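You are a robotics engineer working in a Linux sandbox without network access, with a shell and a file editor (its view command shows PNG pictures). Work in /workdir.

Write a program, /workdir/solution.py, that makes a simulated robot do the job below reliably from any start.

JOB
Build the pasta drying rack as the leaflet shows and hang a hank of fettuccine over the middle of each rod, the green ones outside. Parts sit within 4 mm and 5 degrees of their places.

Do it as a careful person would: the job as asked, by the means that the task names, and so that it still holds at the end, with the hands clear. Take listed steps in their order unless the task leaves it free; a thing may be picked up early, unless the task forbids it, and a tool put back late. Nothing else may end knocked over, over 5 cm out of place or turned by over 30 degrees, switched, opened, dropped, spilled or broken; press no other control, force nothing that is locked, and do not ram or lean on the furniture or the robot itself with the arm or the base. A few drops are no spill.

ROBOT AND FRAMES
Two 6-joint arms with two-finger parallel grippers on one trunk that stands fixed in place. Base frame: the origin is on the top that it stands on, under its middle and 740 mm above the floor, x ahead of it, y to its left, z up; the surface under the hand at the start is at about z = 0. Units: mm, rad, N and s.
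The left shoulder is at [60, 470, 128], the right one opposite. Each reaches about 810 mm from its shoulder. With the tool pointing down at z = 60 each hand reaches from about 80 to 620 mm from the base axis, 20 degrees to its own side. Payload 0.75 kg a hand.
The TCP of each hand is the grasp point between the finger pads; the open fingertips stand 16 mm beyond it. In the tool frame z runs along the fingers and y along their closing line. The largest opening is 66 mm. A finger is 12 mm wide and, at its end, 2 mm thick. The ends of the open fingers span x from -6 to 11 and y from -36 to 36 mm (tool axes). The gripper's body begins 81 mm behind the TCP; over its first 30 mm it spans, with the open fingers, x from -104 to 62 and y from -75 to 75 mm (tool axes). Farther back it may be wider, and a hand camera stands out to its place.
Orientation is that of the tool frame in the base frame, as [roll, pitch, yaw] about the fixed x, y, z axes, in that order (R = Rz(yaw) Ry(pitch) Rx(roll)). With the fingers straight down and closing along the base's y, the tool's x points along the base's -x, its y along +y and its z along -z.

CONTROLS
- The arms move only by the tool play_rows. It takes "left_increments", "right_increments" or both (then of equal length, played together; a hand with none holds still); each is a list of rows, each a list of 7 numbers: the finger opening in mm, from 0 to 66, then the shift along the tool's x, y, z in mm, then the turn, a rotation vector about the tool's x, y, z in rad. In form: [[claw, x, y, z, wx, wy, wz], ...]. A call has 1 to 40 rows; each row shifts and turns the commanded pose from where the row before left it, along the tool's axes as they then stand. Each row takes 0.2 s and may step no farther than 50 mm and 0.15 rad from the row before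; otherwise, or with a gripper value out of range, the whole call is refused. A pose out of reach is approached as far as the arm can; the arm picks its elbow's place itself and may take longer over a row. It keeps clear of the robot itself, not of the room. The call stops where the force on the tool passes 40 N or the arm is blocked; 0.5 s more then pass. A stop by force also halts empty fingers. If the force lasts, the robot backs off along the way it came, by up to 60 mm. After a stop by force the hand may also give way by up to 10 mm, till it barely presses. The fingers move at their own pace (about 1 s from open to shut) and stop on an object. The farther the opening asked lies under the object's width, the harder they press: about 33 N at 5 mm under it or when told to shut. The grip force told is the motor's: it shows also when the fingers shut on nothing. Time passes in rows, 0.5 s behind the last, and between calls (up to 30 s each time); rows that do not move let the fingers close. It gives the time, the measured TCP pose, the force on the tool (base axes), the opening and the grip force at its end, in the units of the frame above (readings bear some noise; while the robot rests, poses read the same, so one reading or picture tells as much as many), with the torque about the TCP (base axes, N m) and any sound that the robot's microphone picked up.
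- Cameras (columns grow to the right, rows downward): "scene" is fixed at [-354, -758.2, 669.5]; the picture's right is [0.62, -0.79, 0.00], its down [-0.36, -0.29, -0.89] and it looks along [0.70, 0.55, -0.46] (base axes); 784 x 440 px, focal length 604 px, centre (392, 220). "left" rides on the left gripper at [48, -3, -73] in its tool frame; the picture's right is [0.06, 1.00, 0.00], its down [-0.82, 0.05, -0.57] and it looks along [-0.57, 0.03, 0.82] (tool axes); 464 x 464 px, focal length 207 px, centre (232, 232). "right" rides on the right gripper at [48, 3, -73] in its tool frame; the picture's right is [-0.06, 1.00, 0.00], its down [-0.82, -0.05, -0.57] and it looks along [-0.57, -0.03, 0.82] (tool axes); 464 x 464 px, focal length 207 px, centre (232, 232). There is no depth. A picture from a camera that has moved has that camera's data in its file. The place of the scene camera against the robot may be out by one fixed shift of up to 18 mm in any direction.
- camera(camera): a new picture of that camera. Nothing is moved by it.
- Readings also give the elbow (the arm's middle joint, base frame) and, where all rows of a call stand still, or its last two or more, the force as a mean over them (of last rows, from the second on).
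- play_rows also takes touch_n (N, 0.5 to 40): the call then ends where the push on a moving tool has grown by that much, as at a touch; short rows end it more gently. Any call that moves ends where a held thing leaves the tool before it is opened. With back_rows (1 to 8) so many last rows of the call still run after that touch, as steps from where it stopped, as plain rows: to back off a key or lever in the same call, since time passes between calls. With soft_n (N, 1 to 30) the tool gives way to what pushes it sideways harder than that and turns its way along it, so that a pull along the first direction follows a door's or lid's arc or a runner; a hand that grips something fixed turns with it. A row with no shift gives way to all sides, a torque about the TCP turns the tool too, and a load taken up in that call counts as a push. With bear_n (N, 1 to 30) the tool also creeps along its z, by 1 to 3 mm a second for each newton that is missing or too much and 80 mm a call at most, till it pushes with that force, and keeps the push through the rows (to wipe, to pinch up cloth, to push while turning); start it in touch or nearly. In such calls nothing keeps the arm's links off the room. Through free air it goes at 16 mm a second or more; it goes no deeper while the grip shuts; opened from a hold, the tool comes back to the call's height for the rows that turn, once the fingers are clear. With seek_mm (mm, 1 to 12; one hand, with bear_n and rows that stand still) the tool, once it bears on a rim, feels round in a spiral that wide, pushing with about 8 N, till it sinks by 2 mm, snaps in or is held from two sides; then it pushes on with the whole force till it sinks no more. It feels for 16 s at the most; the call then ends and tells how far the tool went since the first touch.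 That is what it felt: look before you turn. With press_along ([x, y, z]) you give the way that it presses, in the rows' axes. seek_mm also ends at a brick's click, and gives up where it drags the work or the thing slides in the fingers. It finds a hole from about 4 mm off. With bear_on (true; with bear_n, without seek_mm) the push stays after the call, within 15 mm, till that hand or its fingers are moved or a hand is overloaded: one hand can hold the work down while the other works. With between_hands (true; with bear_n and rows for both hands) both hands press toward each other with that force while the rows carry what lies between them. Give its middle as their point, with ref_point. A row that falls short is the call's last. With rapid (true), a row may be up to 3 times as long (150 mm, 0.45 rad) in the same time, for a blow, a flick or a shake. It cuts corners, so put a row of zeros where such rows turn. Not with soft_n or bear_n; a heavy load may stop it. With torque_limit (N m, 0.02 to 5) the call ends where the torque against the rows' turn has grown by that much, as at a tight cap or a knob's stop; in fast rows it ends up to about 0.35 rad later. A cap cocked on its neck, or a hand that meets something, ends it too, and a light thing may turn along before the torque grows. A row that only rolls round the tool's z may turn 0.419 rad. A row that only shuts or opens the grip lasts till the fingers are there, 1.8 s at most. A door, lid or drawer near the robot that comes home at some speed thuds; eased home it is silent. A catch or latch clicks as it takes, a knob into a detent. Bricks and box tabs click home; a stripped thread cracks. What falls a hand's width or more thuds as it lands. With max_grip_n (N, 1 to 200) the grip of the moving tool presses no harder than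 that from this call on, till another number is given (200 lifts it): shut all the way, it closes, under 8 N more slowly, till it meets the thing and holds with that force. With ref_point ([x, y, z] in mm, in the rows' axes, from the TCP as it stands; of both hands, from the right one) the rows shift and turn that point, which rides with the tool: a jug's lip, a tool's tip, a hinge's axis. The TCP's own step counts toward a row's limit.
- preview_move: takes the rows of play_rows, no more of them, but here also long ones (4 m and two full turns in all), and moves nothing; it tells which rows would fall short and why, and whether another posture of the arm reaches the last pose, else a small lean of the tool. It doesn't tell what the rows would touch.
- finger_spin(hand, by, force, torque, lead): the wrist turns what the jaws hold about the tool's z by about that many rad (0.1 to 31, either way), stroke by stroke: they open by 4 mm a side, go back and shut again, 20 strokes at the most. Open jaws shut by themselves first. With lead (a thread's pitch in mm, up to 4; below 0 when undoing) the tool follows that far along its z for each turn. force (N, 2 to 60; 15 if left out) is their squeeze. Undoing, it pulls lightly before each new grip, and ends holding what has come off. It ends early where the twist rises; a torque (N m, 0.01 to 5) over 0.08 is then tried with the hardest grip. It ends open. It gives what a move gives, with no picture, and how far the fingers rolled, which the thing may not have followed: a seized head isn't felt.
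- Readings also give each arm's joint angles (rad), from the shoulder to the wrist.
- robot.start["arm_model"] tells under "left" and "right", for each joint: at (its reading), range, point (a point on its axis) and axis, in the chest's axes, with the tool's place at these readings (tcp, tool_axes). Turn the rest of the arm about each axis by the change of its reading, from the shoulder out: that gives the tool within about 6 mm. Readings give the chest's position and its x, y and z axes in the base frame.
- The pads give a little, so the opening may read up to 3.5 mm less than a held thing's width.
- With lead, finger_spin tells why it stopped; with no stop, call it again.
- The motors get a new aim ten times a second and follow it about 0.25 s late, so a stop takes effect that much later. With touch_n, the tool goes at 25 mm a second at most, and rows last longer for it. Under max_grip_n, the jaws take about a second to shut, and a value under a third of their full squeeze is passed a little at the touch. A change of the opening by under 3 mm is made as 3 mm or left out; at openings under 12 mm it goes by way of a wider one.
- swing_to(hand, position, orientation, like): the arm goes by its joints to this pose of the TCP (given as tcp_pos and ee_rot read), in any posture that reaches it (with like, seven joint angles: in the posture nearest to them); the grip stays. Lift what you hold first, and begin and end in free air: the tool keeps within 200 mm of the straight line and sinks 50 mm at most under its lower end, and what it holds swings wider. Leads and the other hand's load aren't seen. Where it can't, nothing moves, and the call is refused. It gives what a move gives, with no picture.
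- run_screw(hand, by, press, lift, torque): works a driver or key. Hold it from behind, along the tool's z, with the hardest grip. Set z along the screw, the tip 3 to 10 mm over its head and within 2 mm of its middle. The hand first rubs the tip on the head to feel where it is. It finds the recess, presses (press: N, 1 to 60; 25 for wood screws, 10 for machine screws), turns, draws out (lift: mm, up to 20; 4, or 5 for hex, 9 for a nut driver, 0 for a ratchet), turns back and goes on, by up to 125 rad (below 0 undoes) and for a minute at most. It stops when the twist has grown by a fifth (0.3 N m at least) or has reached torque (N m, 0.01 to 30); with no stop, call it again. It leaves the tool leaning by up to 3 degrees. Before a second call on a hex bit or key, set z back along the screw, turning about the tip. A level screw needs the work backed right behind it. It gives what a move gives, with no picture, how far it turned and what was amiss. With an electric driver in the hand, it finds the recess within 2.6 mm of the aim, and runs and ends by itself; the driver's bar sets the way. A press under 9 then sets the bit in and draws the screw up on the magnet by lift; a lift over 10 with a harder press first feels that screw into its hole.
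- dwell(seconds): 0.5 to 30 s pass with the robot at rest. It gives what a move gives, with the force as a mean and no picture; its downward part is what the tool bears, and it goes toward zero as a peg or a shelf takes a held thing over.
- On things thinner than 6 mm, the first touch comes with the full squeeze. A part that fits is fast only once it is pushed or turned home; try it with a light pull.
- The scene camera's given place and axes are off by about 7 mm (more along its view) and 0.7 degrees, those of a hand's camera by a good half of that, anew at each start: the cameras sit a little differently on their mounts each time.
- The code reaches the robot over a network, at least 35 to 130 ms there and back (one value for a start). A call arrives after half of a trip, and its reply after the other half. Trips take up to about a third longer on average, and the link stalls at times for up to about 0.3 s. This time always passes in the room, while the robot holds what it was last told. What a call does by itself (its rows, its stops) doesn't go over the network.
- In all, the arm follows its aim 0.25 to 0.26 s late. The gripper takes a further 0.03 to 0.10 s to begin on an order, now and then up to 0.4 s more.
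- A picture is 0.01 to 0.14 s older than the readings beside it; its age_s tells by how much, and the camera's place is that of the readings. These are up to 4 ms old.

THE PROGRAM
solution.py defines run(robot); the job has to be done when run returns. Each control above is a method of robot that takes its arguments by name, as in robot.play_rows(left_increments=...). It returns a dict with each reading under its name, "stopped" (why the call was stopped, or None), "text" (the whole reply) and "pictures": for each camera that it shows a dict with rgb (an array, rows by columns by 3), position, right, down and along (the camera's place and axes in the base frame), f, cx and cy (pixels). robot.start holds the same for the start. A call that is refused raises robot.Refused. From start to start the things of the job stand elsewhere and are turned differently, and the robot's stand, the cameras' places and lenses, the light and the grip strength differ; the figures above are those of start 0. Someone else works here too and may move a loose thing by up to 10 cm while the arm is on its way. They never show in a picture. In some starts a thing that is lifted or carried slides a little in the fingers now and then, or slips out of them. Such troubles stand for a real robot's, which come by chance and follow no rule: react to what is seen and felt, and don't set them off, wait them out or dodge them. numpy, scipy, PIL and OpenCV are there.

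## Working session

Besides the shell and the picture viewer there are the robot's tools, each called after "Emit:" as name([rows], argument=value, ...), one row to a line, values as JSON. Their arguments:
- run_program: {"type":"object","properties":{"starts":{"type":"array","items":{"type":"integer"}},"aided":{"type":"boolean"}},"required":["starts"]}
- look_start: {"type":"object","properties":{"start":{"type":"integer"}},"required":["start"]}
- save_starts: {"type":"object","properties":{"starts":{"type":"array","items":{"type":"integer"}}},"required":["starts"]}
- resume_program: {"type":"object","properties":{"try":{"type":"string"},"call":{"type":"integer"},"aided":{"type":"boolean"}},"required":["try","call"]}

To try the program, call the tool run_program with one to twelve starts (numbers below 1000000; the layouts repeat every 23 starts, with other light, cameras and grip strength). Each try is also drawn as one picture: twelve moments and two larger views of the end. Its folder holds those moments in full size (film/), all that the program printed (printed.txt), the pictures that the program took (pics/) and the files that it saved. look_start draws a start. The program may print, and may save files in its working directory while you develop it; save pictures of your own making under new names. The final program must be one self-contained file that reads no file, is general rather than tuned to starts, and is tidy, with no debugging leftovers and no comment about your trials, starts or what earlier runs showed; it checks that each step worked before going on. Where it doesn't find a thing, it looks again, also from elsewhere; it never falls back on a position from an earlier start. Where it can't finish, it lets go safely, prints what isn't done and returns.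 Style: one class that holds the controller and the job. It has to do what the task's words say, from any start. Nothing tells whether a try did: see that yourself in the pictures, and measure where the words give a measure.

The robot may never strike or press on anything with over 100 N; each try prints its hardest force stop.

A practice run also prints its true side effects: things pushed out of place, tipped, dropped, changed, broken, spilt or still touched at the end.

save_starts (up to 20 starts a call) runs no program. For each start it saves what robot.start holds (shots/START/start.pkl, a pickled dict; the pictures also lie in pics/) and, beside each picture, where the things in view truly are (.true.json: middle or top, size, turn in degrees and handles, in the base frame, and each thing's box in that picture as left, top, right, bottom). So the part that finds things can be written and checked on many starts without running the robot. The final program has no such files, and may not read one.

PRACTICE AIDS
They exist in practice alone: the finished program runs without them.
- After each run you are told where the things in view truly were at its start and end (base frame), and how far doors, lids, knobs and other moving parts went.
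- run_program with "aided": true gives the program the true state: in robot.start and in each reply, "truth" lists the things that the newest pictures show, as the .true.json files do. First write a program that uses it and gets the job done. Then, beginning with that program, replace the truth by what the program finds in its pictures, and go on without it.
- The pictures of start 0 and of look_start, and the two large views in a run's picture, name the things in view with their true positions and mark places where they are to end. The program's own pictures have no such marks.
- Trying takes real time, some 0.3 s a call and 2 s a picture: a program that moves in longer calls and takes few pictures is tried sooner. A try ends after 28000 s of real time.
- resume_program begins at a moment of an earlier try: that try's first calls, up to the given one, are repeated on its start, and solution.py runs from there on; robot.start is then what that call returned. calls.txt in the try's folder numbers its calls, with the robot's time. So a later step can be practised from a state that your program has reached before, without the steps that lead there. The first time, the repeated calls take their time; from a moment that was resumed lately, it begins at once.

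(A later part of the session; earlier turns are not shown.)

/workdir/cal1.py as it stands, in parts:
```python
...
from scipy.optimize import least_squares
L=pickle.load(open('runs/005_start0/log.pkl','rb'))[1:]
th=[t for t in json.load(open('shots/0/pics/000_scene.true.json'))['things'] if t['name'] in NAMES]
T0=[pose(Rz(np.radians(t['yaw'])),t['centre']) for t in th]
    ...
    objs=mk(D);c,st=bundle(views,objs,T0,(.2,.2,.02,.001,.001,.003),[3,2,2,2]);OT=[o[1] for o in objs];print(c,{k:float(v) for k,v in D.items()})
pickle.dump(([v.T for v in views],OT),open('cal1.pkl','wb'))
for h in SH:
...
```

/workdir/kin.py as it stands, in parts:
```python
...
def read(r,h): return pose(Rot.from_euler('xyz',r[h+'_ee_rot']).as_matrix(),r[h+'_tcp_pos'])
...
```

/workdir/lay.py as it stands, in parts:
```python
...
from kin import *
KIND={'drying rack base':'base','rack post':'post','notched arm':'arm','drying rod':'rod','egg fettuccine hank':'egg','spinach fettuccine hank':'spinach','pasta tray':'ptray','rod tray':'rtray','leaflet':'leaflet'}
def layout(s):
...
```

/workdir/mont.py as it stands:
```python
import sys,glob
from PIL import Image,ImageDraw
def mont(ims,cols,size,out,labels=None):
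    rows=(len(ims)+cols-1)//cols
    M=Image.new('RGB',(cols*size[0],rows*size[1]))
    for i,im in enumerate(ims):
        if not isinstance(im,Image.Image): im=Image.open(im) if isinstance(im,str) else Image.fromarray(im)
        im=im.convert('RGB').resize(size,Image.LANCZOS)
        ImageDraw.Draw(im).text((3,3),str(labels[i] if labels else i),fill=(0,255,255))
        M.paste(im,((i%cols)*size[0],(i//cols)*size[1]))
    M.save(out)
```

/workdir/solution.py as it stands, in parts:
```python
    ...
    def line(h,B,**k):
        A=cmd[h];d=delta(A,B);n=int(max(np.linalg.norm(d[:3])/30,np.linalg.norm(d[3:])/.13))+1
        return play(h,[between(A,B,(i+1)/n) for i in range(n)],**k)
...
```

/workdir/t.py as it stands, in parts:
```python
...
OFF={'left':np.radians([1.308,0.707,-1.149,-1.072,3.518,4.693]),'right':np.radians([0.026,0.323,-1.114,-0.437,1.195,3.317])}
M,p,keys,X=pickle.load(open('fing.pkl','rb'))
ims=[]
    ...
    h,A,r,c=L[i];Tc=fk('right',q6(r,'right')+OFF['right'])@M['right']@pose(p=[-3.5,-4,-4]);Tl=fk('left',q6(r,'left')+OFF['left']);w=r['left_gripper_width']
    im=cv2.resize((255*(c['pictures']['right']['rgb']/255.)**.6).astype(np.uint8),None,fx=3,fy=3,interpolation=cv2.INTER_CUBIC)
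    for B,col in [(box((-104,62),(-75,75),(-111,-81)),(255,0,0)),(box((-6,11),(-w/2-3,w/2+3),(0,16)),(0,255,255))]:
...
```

View /workdir/v/a.png

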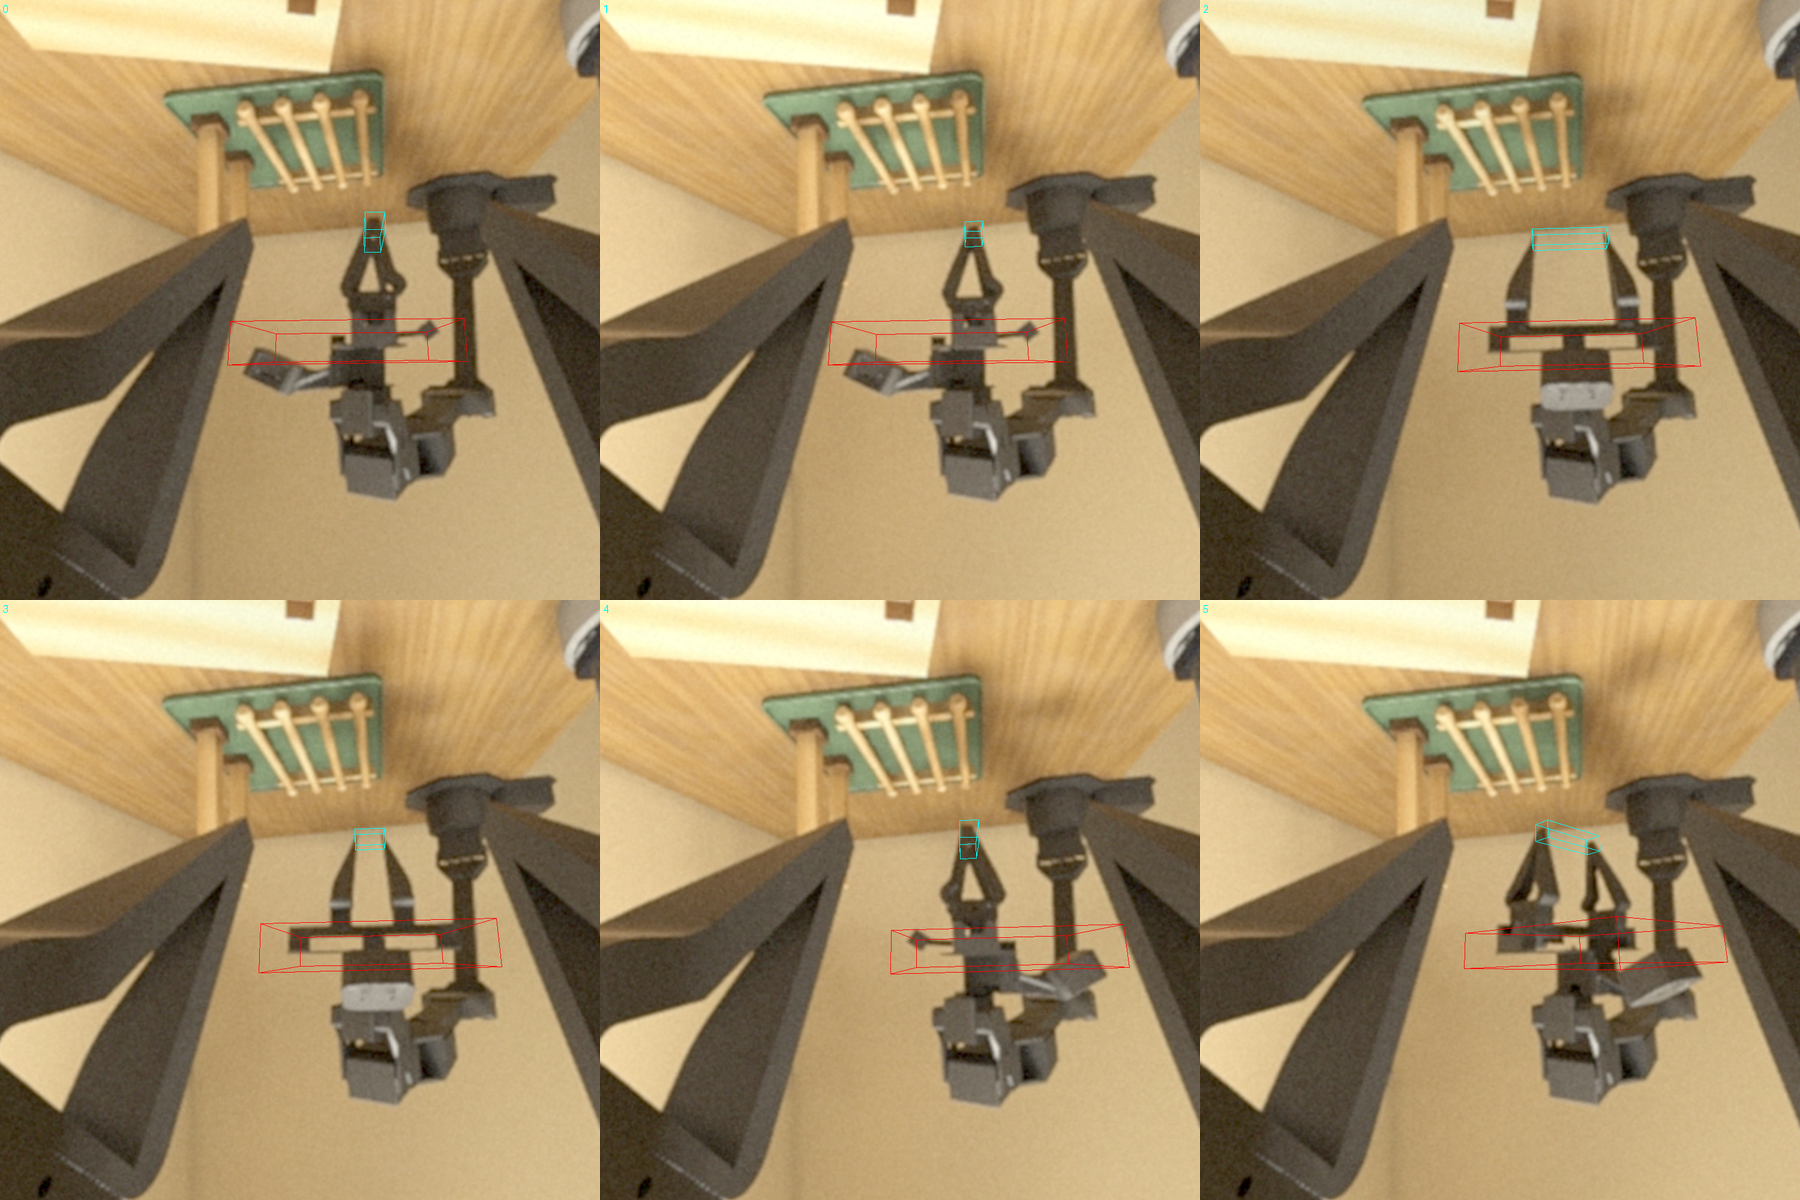

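```bash
mkdir -p /workdir/src && cd /workdir && df -h . | tail -1 && cat > src/a_geom.py <<'EOF'
"""Builds the pasta drying rack and hangs the fettuccine on it.

The hand cameras do all the measuring: edge models of the parts are fitted to each
picture, and one Kalman filter holds the parts' poses together with the errors of the
arms and of the camera mounts. Units are mm and rad; poses are 4 x 4 matrices, and small
motions are twists (shift, turn).
"""
from types import SimpleNamespace as Record

import cv2
import numpy as np
from scipy.spatial.transform import Rotation

X, Y, Z = np.eye(3)
DEG = np.pi / 180
norm = np.linalg.norm


# ---------------------------------------------------------------- rigid motions

def rot_x(a):
    c, s = np.cos(a), np.sin(a)
    return np.array([[1, 0, 0], [0, c, -s], [0, s, c]])


def rot_y(a):
    c, s = np.cos(a), np.sin(a)
    return np.array([[c, 0, s], [0, 1, 0], [-s, 0, c]])


def rot_z(a):
    c, s = np.cos(a), np.sin(a)
    return np.array([[c, -s, 0], [s, c, 0], [0, 0, 1]])


def pose(R=np.eye(3), p=(0, 0, 0)):
    T = np.eye(4)
    T[:3, :3], T[:3, 3] = R, p
    return T


def shift(p):
    return pose(p=p)


def inverse(T):
    return pose(T[:3, :3].T, -T[:3, :3].T @ T[:3, 3])


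def apply(T, points):
    return points @ T[:3, :3].T + T[:3, 3]


def motion(twist):
    return pose(Rotation.from_rotvec(twist[3:]).as_matrix(), twist[:3])


def twist_between(A, B):
    D = inverse(A) @ B
    return np.r_[D[:3, 3], Rotation.from_matrix(D[:3, :3]).as_rotvec()]


def adjoint(T):
    R = T[:3, :3]
    return np.block([[R, np.cross(T[:3, 3], R.T).T], [np.zeros((3, 3)), R]])


def unit(v):
    return v / np.maximum(norm(v, axis=-1, keepdims=True), 1e-9)


def tilt_of(T):
    return np.arccos(np.clip(T[2, 2], -1, 1))


def spread(T, level, height, tilt, yaw):
    """Covariance, in the axes of pose T, of deviations given in the base's axes."""
    R = np.kron(np.eye(2), T[:3, :3])
    return R.T @ np.diag(np.square([level, level, height, tilt * DEG, tilt * DEG, yaw * DEG])) @ R


# ---------------------------------------------------------------- part models

def box(x, y, z):
    return np.sort(np.array([x, y, z], float), axis=1).T


def creases(boxes):
    """The edges of a union of axis-parallel boxes."""
    grid = [np.unique(boxes[:, :, a]) for a in range(3)]
    cells = np.stack(np.meshgrid(*[(g[1:] + g[:-1]) / 2 for g in grid], indexing="ij"), -1)[..., None, :]
    full = np.pad(((cells > boxes[:, 0]) & (cells < boxes[:, 1])).all(-1).any(-1), 1).astype(int)
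    edges = []
    for a in range(3):
        b, c = (a + 1) % 3, (a + 2) % 3
        f = full.transpose(a, b, c)
        crease = (f[:, 1:, 1:] + f[:, 1:, :-1] + f[:, :-1, 1:] + f[:, :-1, :-1]) % 2
        change = np.diff(crease, axis=0)
        for j, k in zip(*np.nonzero(crease.any(0))):
            for ends in zip(np.flatnonzero(change[:, j, k] > 0), np.flatnonzero(change[:, j, k] < 0)):
                edge = np.zeros((2, 3))
                edge[:, a], edge[:, b], edge[:, c] = grid[a][list(ends)], grid[b][j], grid[c][k]
                edges.append(edge)
    return np.array(edges)


def prism(profile, x0, x1, rims=True):
    """Edges of a convex (y, z) profile drawn out along x, as (ends, face normals, smooth)."""
    step = np.diff(profile, axis=0)
    normals = unit(np.c_[np.zeros(len(step)), step[:, 1], -step[:, 0]])
    edges = []
    for i, normal in enumerate(normals):
        if i or np.allclose(profile[0], profile[-1]):
            edges.append(([[x0, *profile[i]], [x1, *profile[i]]], [normals[i - 1], normal], True))
        for x, face in ((x0, -X), (x1, X)) if rims else ():
            edges.append(([[x, *profile[i]], [x, *profile[i + 1]]], [normal, face], False))
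    return edges


def circle(radius, start=0.0, end=360.0, sides=16):
    angles = np.linspace(start, end, sides + 1) * DEG
    return radius * np.c_[np.cos(angles), np.sin(angles)]


def model(boxes, edges=None):
    """A shape: boxes that fill it, and the edges that a camera may see of it."""
    boxes = np.array(boxes)
    blocky = edges is None
    if blocky:
        edges = [(edge, [Z, -Z], False) for edge in creases(boxes)]
    ends, normals, smooth = (np.array(column) for column in zip(*edges))
    return Record(boxes=boxes, ends=ends.astype(float), normals=normals, smooth=smooth, blocky=blocky,
                  radius=norm(np.abs(boxes).max((0, 1))))


POST_X = 95.0
NOTCH_Y = (-79.0, -29.0, 29.0, 79.0)


def base_model(hole=11.5):
    z, y = (-12, 12), (-hole, hole)
    boxes = [box((-POST_X + hole, POST_X - hole), (-75, 75), z)]
    for s in (1, -1):
        boxes += [box((-125, 125), (s * hole, s * 75), z), box((s * (POST_X + hole), s * 125), (-75, 75), z)]
    return model(boxes)


def post_model(tenon=7.0, length=28.0):
    return model([box((-11, 11), (-11, 11), (-97, 97 - length)), box((-tenon, tenon), (-tenon, tenon), (60, 97))])


def bar_model(hole=7.5, notch=7.0, depth=12.5, inner=NOTCH_Y[2], outer=NOTCH_Y[3]):
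    boxes = []
    for s in (1, -1):
        boxes += [box((s * hole, s * 12), (notch - inner, inner - notch), (-13, 13)),
                  box((-12, 12), (s * hole, s * 98), (-13, 13 - depth))]
        for y0, y1 in ((hole, inner - notch), (inner + notch, outer - notch), (outer + notch, 98)):
            boxes.append(box((-12, 12), (s * y0, s * y1), (-13, 13)))
    return model(boxes)


def rod_model(shaft=6.0, neck=111.0):
    edges = prism(circle(shaft, sides=32), -neck, neck, rims=False)
    boxes = [box((-neck, neck), (-6, 6), (-6, 6))]
    for x0, x1 in ((-121, -neck), (neck, 121)):
        edges += prism(circle(9.0, sides=12), x0, x1)
        boxes.append(box((x0, x1), (-9, 9), (-9, 9)))
    return model(boxes, edges)


def hank_model(bend=9.0, foot=15.0, half=25.0, wall=1.5, low=-48.0):
    def profile(inset):
        arch = circle(bend - inset, 4, 176, 6) + [0, 55 - bend]
        return np.vstack([[foot - inset, low], arch, [inset - foot, low]])
    lining = [(ends, [faces[1]] * 2, False) for ends, faces, smooth in prism(profile(wall), -half, half) if not smooth]
    boxes = [box((-25, 25), (-w, w), z) for w, z in ((9.5, (25, 55)), (12, (-15, 25)), (15, (-55, -15)))]
    return model(boxes, prism(profile(0), -half, half) + lining)


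def tray_model(length, width, top, fittings, rim=10.0, foot=2.0, corner=16.0):
    """A tray is fitted by its outline alone: the rim's far sides and the foot's near ones."""
    x, y = length / 2, width / 2
    edges = []
    for out, along, reach, span in ((X, Y, x, y), (-X, Y, x, y), (Y, X, y, x), (-Y, X, y, x)):
        side = np.outer((-1, 1), along * (span - corner))
        face = unit(out * rim - Z * foot)
        edges.append((side + out * reach + Z * (rim - top / 2), [face, Z], True))
        edges.append((side + out * (reach - foot) - Z * top / 2, [face, -Z], True))
    boxes = [box((-x, x), (-y, y), (0, 4))] + fittings
    for s in (1, -1):
        boxes += [box((s * (x - 6), s * x), (-y, y), (0, rim)), box((-x, x), (s * (y - 6), s * y), (0, rim))]
    return model(np.array(boxes) - Z * top / 2, edges)


ROD_TRAY_FITTINGS = ([box((x - 5, x + 5), (-112, 52), (4, 16)) for x in (-90, 90)]
                     + [box((x - 17, x + 17), (75, 109), (4, 22)) for x in (-20, 75)])
PASTA_TRAY_FITTINGS = [box((42, 78), (y - 9, y + 9), (4, 24)) for y in (-90, -30, 30, 90)]
MODELS = {"base": base_model(), "post": post_model(), "bar": bar_model(), "rod": rod_model(),
          "yellow hank": hank_model(), "green hank": hank_model(),
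          "rod tray": tray_model(270, 250, 22, ROD_TRAY_FITTINGS),
          "pasta tray": tray_model(250, 250, 24, PASTA_TRAY_FITTINGS)}


def hidden(boxes, eye, points):
    """Which of the points one of the boxes hides from the eye."""
    ray = points - eye
    ray = np.where(np.abs(ray) < 1e-9, 1e-9, ray)[:, None]
    t0, t1 = (boxes[:, 0] + 0.05 - eye) / ray, (boxes[:, 1] - 0.05 - eye) / ray
    enter, leave = np.minimum(t0, t1).max(-1), np.maximum(t0, t1).min(-1)
    return ((enter < leave) & (leave > 0) & (enter < 1)).any(1)


def distance(boxes, points):
    """Signed distance of each point from the nearest of the boxes."""
    d = np.maximum(boxes[:, 0] - points[:, None], points[:, None] - boxes[:, 1])
    return (norm(np.maximum(d, 0), axis=-1) + np.minimum(d.max(-1), 0)).min(1)
EOF
cat > src/c_vision.py <<'EOF'


# ---------------------------------------------------------------- pictures

FINGER_EDGES = np.array([[[-5.6, 0.6, 12], [-26.0, 6.3, -46]],
                         [[6.4, 2.4, 14], [14.1, 20.4, -26]],
                         [[5.0, 0.15, 16], [-2.0, 0.15, 16]]])
FINGER_HULLS = (np.array([[6.4, 0, 16], [-4.5, 0, 16], [6.4, 2.6, 16], [18, 29, -44], [28, 5, -42],
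                          [-28, 6.5, -52], [-28, 29, -52], [28, 6, -60]]),
                np.array([[x, y, z] for x, z in ((27, -39), (31, -48), (22, -66), (-26, -58), (-20, -80))
                          for y in (6.5, 29)]))


def project(view, points):
    return points[..., :2] / np.maximum(points[..., 2:], 5) * view.f + view.centre


def make_view(picture):
    """A picture with what the edge search needs: edge strength by direction, at two scales."""
    image = cv2.GaussianBlur(picture["rgb"].astype(np.float32), (0, 0), 0.6)
    maps = []
    for blur, smear in ((0.9, 0.8), (1.2, 2.2)):
        level = np.log(cv2.GaussianBlur(image, (0, 0), blur) + 30)
        gx, gy = cv2.Sobel(level, -1, 1, 0, scale=1 / 8), cv2.Sobel(level, -1, 0, 1, scale=1 / 8)
        xx, xy, yy = (gx * gx).sum(2), (gx * gy).sum(2), (gy * gy).sum(2)
        layers = []
        for c, s in circle(1.0, 0, 180, 12)[:-1]:
            across = np.sqrt(np.maximum(c * c * xx + 2 * c * s * xy + s * s * yy, 0)).astype(np.float32)
            keen = (across ** 2 / (xx + yy + 1e-6)) ** 4
            layers.append(cv2.GaussianBlur(keen * across / (across + 0.025), (0, 0), smear))
        layers = np.array(layers)
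        maps.append(layers - 0.5 * np.array([cv2.GaussianBlur(m, (0, 0), 4 * smear) for m in layers]))
    height, width = image.shape[:2]
    return Record(image=image, maps=maps, f=picture["f"], size=np.array([width, height]),
                  centre=np.array([picture["cx"], picture["cy"]]) - 0.5,
                  depth=np.full((height, width), np.inf, np.float32))


def lookup(view, layer, pixels, *index):
    u = np.clip(np.rint(pixels), 0, view.size - 1).astype(int)
    return layer[(*index, u[..., 1], u[..., 0])]


def in_view(view, points):
    """Which points (camera axes) lie in the picture and are not behind the robot."""
    pixels = project(view, points)
    inside = (points[..., 2] > 25) & (pixels > 4).all(-1) & (pixels < view.size - 5).all(-1)
    return inside & (points[..., 2] < lookup(view, view.depth, pixels))


def edge_samples(view, shape, M, others=(), spacing=6.0):
    """Points on the visible edges of a shape at pose M in the camera, and their directions."""
    eye = inverse(M)[:3, 3]
    facing = (shape.normals * (eye - shape.ends[:, :1])).sum(-1) > 0
    ends = shape.ends[np.where(shape.smooth, facing[:, 0] != facing[:, 1], facing.any(1))]
    seen = apply(M, ends)
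    z = np.maximum(seen[..., 2], 25)
    length = norm(np.diff(seen[..., :2] / z[..., None], axis=1)[:, 0], axis=1) * view.f
    count = np.where(length > 2.5, np.clip(length / spacing, 1, 60), 0).astype(int)
    edge = np.repeat(np.arange(len(ends)), count)
    t = (np.arange(len(edge)) - np.repeat(np.cumsum(count) - count, count) + 0.5) / count[edge]
    t = t * z[edge, 0] / (t * z[edge, 0] + (1 - t) * z[edge, 1])
    along = ends[edge, 1] - ends[edge, 0]
    points = ends[edge, 0] + along * t[:, None]
    keep = in_view(view, apply(M, points))
    for boxes, pose_in_camera in list(others) + ([(shape.boxes, M)] if shape.blocky else []):
        back = inverse(pose_in_camera)
        keep[keep] = ~hidden(boxes, back[:3, 3], apply(back @ M, points[keep]))
    return points[keep], unit(along[keep]), edge[keep]


def pixel_frames(view, M, points, along):
    """Pixels of edge points, the edges' normals there, and how the pixels follow a twist."""
    seen = apply(M, points)
    pixels = project(view, seen)
    tangent = unit(project(view, apply(M, points + 0.3 * along)) - pixels)
    slope = np.concatenate([np.tile(np.eye(2), (len(seen), 1, 1)), -(seen[:, :2] / seen[:, 2:])[..., None]], 2)
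    slope = slope * (view.f / seen[:, 2])[:, None, None] @ M[:3, :3]
    jacobian = np.concatenate([slope, np.cross(points[:, None], slope)], 2)
    return pixels, np.c_[-tangent[:, 1], tangent[:, 0]], jacobian


def direction_bins(normals):
    return np.rint(np.arctan2(normals[..., 1], normals[..., 0]) / np.pi * 12).astype(int) % 12


def edge_peaks(view, pixels, normals, reach=4):
    """Offsets along the normals at which the colour changes fastest, and how clearly (0 to 1)."""
    offsets = np.arange(-reach - 1, reach + 1.1, 0.5)
    profile = 0
    for aside in range(-2, 3):
        at = (pixels + aside * normals[:, ::-1] * [1, -1])[:, None] + normals[:, None] * offsets[:, None]
        at = at.astype(np.float32)
        profile = profile + cv2.remap(view.image, at[..., 0], at[..., 1], cv2.INTER_LINEAR,
                                      borderMode=cv2.BORDER_REPLICATE) / 5
    slope = norm(profile[:, 2:] - profile[:, :-2], axis=2)
    before, top, after = slope[:, :-2], slope[:, 1:-1], slope[:, 2:]
    clear = np.clip((top - 2.5) / 7, 0, 1) * (top > before) * (top >= after)
    clear *= np.minimum(1, 4 * top / (top.max(1, keepdims=True) + 1e-6))
    fine = 0.25 * (before - after) / np.minimum(before - 2 * top + after, -1e-6)
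    return offsets[2:-2] + np.clip(fine, -0.25, 0.25), clear


def rough_fit(view, shape, M, covariance, others):
    """The twist, among those that the covariance allows, that lays the most edges on edges."""
    values, vectors = np.linalg.eigh(covariance)
    root = vectors * np.sqrt(np.maximum(values, 0))
    points, along, edge = edge_samples(view, shape, M, others, 9.0)
    if len(points) < 6:
        return np.zeros(6)
    pixels, normals, jacobian = pixel_frames(view, M, points, along)
    jacobian = jacobian @ root
    doubt = np.sqrt(np.square(np.einsum("ni,nij->nj", normals, jacobian)).sum(1).mean())
    if doubt < 0.8:
        return np.zeros(6)
    bins = direction_bins(normals)
    weight = np.bincount(edge)[edge] ** -0.3
    weight /= weight.sum()
    random = np.random.default_rng(0)
    tries = np.vstack([np.zeros(6), random.normal(size=(int(np.clip(500 * doubt, 500, 5000)), 6)) * 1.2])
    for stage in range(7):
        layer = view.maps[int(doubt * 0.6 ** stage > 2)]
        score = lookup(view, layer, pixels + np.einsum("nij,kj->kni", jacobian, tries), bins) @ weight
        best = tries[np.argsort(0.004 * np.square(tries).sum(1) - score)[:20]]
        tries = np.vstack([best, np.repeat(best, 25, 0) + random.normal(size=(500, 6)) * 0.45 * 0.65 ** stage])
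    return root @ best[0]


def fit_edges(view, shape, M, covariance, others=()):
    """Fits a shape to a picture, starting from pose M (camera axes) with that covariance.

    Gives the twist found, the picture's evidence about it in information form, and the
    share of the shape's visible edges that the picture bears out.
    """
    twist = rough_fit(view, shape, M, covariance, others)
    for widths in ((2.0, 1.5), (1.2, 0.9), (0.8, 0.7, 0.7)):
        now = M @ motion(twist)
        points, along, edge = edge_samples(view, shape, now, others)
        if len(points) < 6:
            return None
        pixels, normals, jacobian = pixel_frames(view, now, points, along)
        rows = np.einsum("ni,nij->nj", normals, jacobian)
        offsets, clear = edge_peaks(view, pixels, normals)
        offsets = offsets + (rows @ twist)[:, None]
        count = np.bincount(edge)[edge]
        for width in widths:
            likely = clear * np.exp(-0.5 * np.square((offsets - (rows @ twist)[:, None]) / width))
            total = likely.sum(1) + 1e-9
            weighted = rows.T * (total / (total + 0.25) / (0.1 + 0.03 * count))
            information, evidence = weighted @ rows, weighted @ ((likely * offsets).sum(1) / total)
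            twist = covariance @ np.linalg.solve(np.eye(6) + information @ covariance, evidence)
    agree = np.minimum(1, 1.5 * likely.max(1))
    return Record(twist=twist, information=information, evidence=evidence, count=len(points),
                  quality=np.average(agree, weights=count ** -0.3), points=points, agree=agree)
EOF
cat > cal2.py <<'EOF'
import pickle,json,sys
for f in ('a_geom','c_vision'): exec(open(f'src/{f}.py').read())
import kin
from mont import mont
np.set_printoptions(precision=2,suppress=True,linewidth=160)
L=pickle.load(open('runs/005_start0/log.pkl','rb'))[1:]
VT,OT=pickle.load(open('cal1.pkl','rb'))
KIND={'drying rack base':'base','rack post':'post','notched arm':'bar','drying rod':'rod','egg fettuccine hank':'yellow hank','spinach fettuccine hank':'green hank','pasta tray':'pasta tray','rod tray':'rod tray'}
th=[t for t in json.load(open('shots/0/pics/000_scene.true.json'))['things'] if t['name'] in KIND]
it=iter(OT);objs=[[KIND[t['name']],next(it) if KIND[t['name']] in ('base','post','bar','rod') else pose(rot_z(t['yaw']*DEG),t['centre'])] for t in th]
MM,p,keys,XX=pickle.load(open('fing.pkl','rb'))
mount={'left':MM['left']@shift([3.3,-.1,-7.6]),'right':MM['right']@shift([-1.5,-3.3,-4.8])}
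views=[]
for l in L:
    v=make_view(l[3]['pictures'][l[0]]);v.rgb=l[3]['pictures'][l[0]]['rgb'];m=np.zeros((464,464),np.uint8)
    for H in FINGER_HULLS:
        for s in (1,-1): cv2.fillConvexPoly(m,cv2.convexHull(project(v,apply(inverse(mount[l[0]]),(H+Y*33)*[1,s,1])).astype(np.int32)),1)
    v.m=m;v.depth[cv2.dilate(m,np.ones((7,7),np.uint8))>0]=0;views.append(v)
def others(i,k): return [(MODELS[n].boxes,inverse(VT[i])@T) for j,(n,T) in enumerate(objs) if j!=k and not ('tray' in n and objs[k][0] in ('post','rod','yellow hank','green hank'))]
def score(kinds,shape):
    c=0
    for k,(n,T) in enumerate(objs):
        if n in kinds:
            for i,v in enumerate(views):
                M=inverse(VT[i])@T;P,D,e=edge_samples(v,shape,M,others(i,k))
                if len(P):
                    px,nr,J=pixel_frames(v,M,P,D);o,cl=edge_peaks(v,px,nr);c+=((cl*np.exp(-.5*(o/.6)**2)).max(1)-.35).sum()
    return c
def tune(kinds,fn,D,step):
    for it in range(3):
        for p in D:
            xs=D[p]+np.linspace(-1,1,7)*step*.6**it;sc=[score(kinds,fn(**{**D,p:x})) for x in xs];D[p]=round(float(xs[np.argmax(sc)]),2)
        print(kinds,D,max(sc))
    for k in kinds: MODELS[k]=fn(**D)
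tune(('yellow hank','green hank'),hank_model,dict(bend=9,foot=15,half=25,wall=1.5),1.5)
tune(('bar',),bar_model,dict(hole=7.5,notch=7,depth=12.5,inner=29,outer=79),.6)
tune(('rod tray',),lambda **k:tray_model(270+k.pop('d'),250+k.pop('e'),22,ROD_TRAY_FITTINGS,**k),dict(rim=10,foot=2,d=0,e=0),3)
tune(('pasta tray',),lambda **k:tray_model(250+k.pop('d'),250+k.pop('e'),24,PASTA_TRAY_FITTINGS,**k),dict(rim=10,foot=2,d=0,e=0),3)
ims=[]
for i in (4,2,13,14,9,15):
    v=views[i];im=cv2.resize((255*(v.rgb/255.)**.7).astype(np.uint8),None,fx=2,fy=2,interpolation=cv2.INTER_CUBIC)
    for c in cv2.findContours(v.m,cv2.RETR_EXTERNAL,cv2.CHAIN_APPROX_SIMPLE)[0]: cv2.polylines(im,[c*2],True,(255,0,255))
    for k,(n,T) in enumerate(objs):
        M=inverse(VT[i])@T
        if 'tray' in n:
            for e in creases(MODELS[n].boxes[1:5]):
                if apply(M,e)[:,2].min()>20: u=((project(v,apply(M,e))+.5)*2).astype(int);cv2.line(im,tuple(u[0].tolist()),tuple(u[1].tolist()),(255,0,0),1)
        if 'tray' in n or 'hank' in n:
            for u in (project(v,apply(M,edge_samples(v,MODELS[n],M,others(i,k),4)[0]))+.5)*2-.5: cv2.circle(im,(int(round(u[0]*16)),int(round(u[1]*16))),12,(0,255,255),-1,cv2.LINE_AA,4)
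    ims.append(im)
mont(ims,3,(640,640),'v/a.png')
EOF
time python3 cal2.py
```

```text
/dev/vda        252G  1.5G   80G   2% /
('yellow hank', 'green hank') {'bend': 7.5, 'foot': 13.5, 'half': 25.5, 'wall': 2.0} -1.7278824511668982
('yellow hank', 'green hank') {'bend': 6.9, 'foot': 13.2, 'half': 24.9, 'wall': 2.0} 20.03614971689924
('yellow hank', 'green hank') {'bend': 7.26, 'foot': 13.02, 'half': 24.9, 'wall': 2.0} 28.21201831447918
('bar',) {'hole': 7.3, 'notch': 7.0, 'depth': 12.5, 'inner': 28.8, 'outer': 78.8} 676.0472409748015
('bar',) {'hole': 7.3, 'notch': 7.12, 'depth': 12.38, 'inner': 28.8, 'outer': 78.8} 685.9234230837633
('bar',) {'hole': 7.3, 'notch': 7.12, 'depth': 12.31, 'inner': 28.73, 'outer': 78.73} 687.9673017594297
('rod tray',) {'rim': 9.0, 'foot': 3.0, 'd': 0.0, 'e': 1.0} 174.63476251878654
('rod tray',) {'rim': 8.4, 'foot': 3.0, 'd': 0.0, 'e': 1.6} 183.20306983813074
('rod tray',) {'rim': 8.04, 'foot': 3.0, 'd': 0.0, 'e': 1.6} 184.7651418337735
('pasta tray',) {'rim': 10.0, 'foot': 2.0, 'd': 0.0, 'e': 0.0} 129.33639048583734
('pasta tray',) {'rim': 10.0, 'foot': 2.0, 'd': -0.6, 'e': 0.0} 129.95642933135252
('pasta tray',) {'rim': 10.36, 'foot': 1.64, 'd': -0.6, 'e': -0.72} 153.74367381017467
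real	0m16.509s
user	0m16.210s
sys	0m0.424s
```

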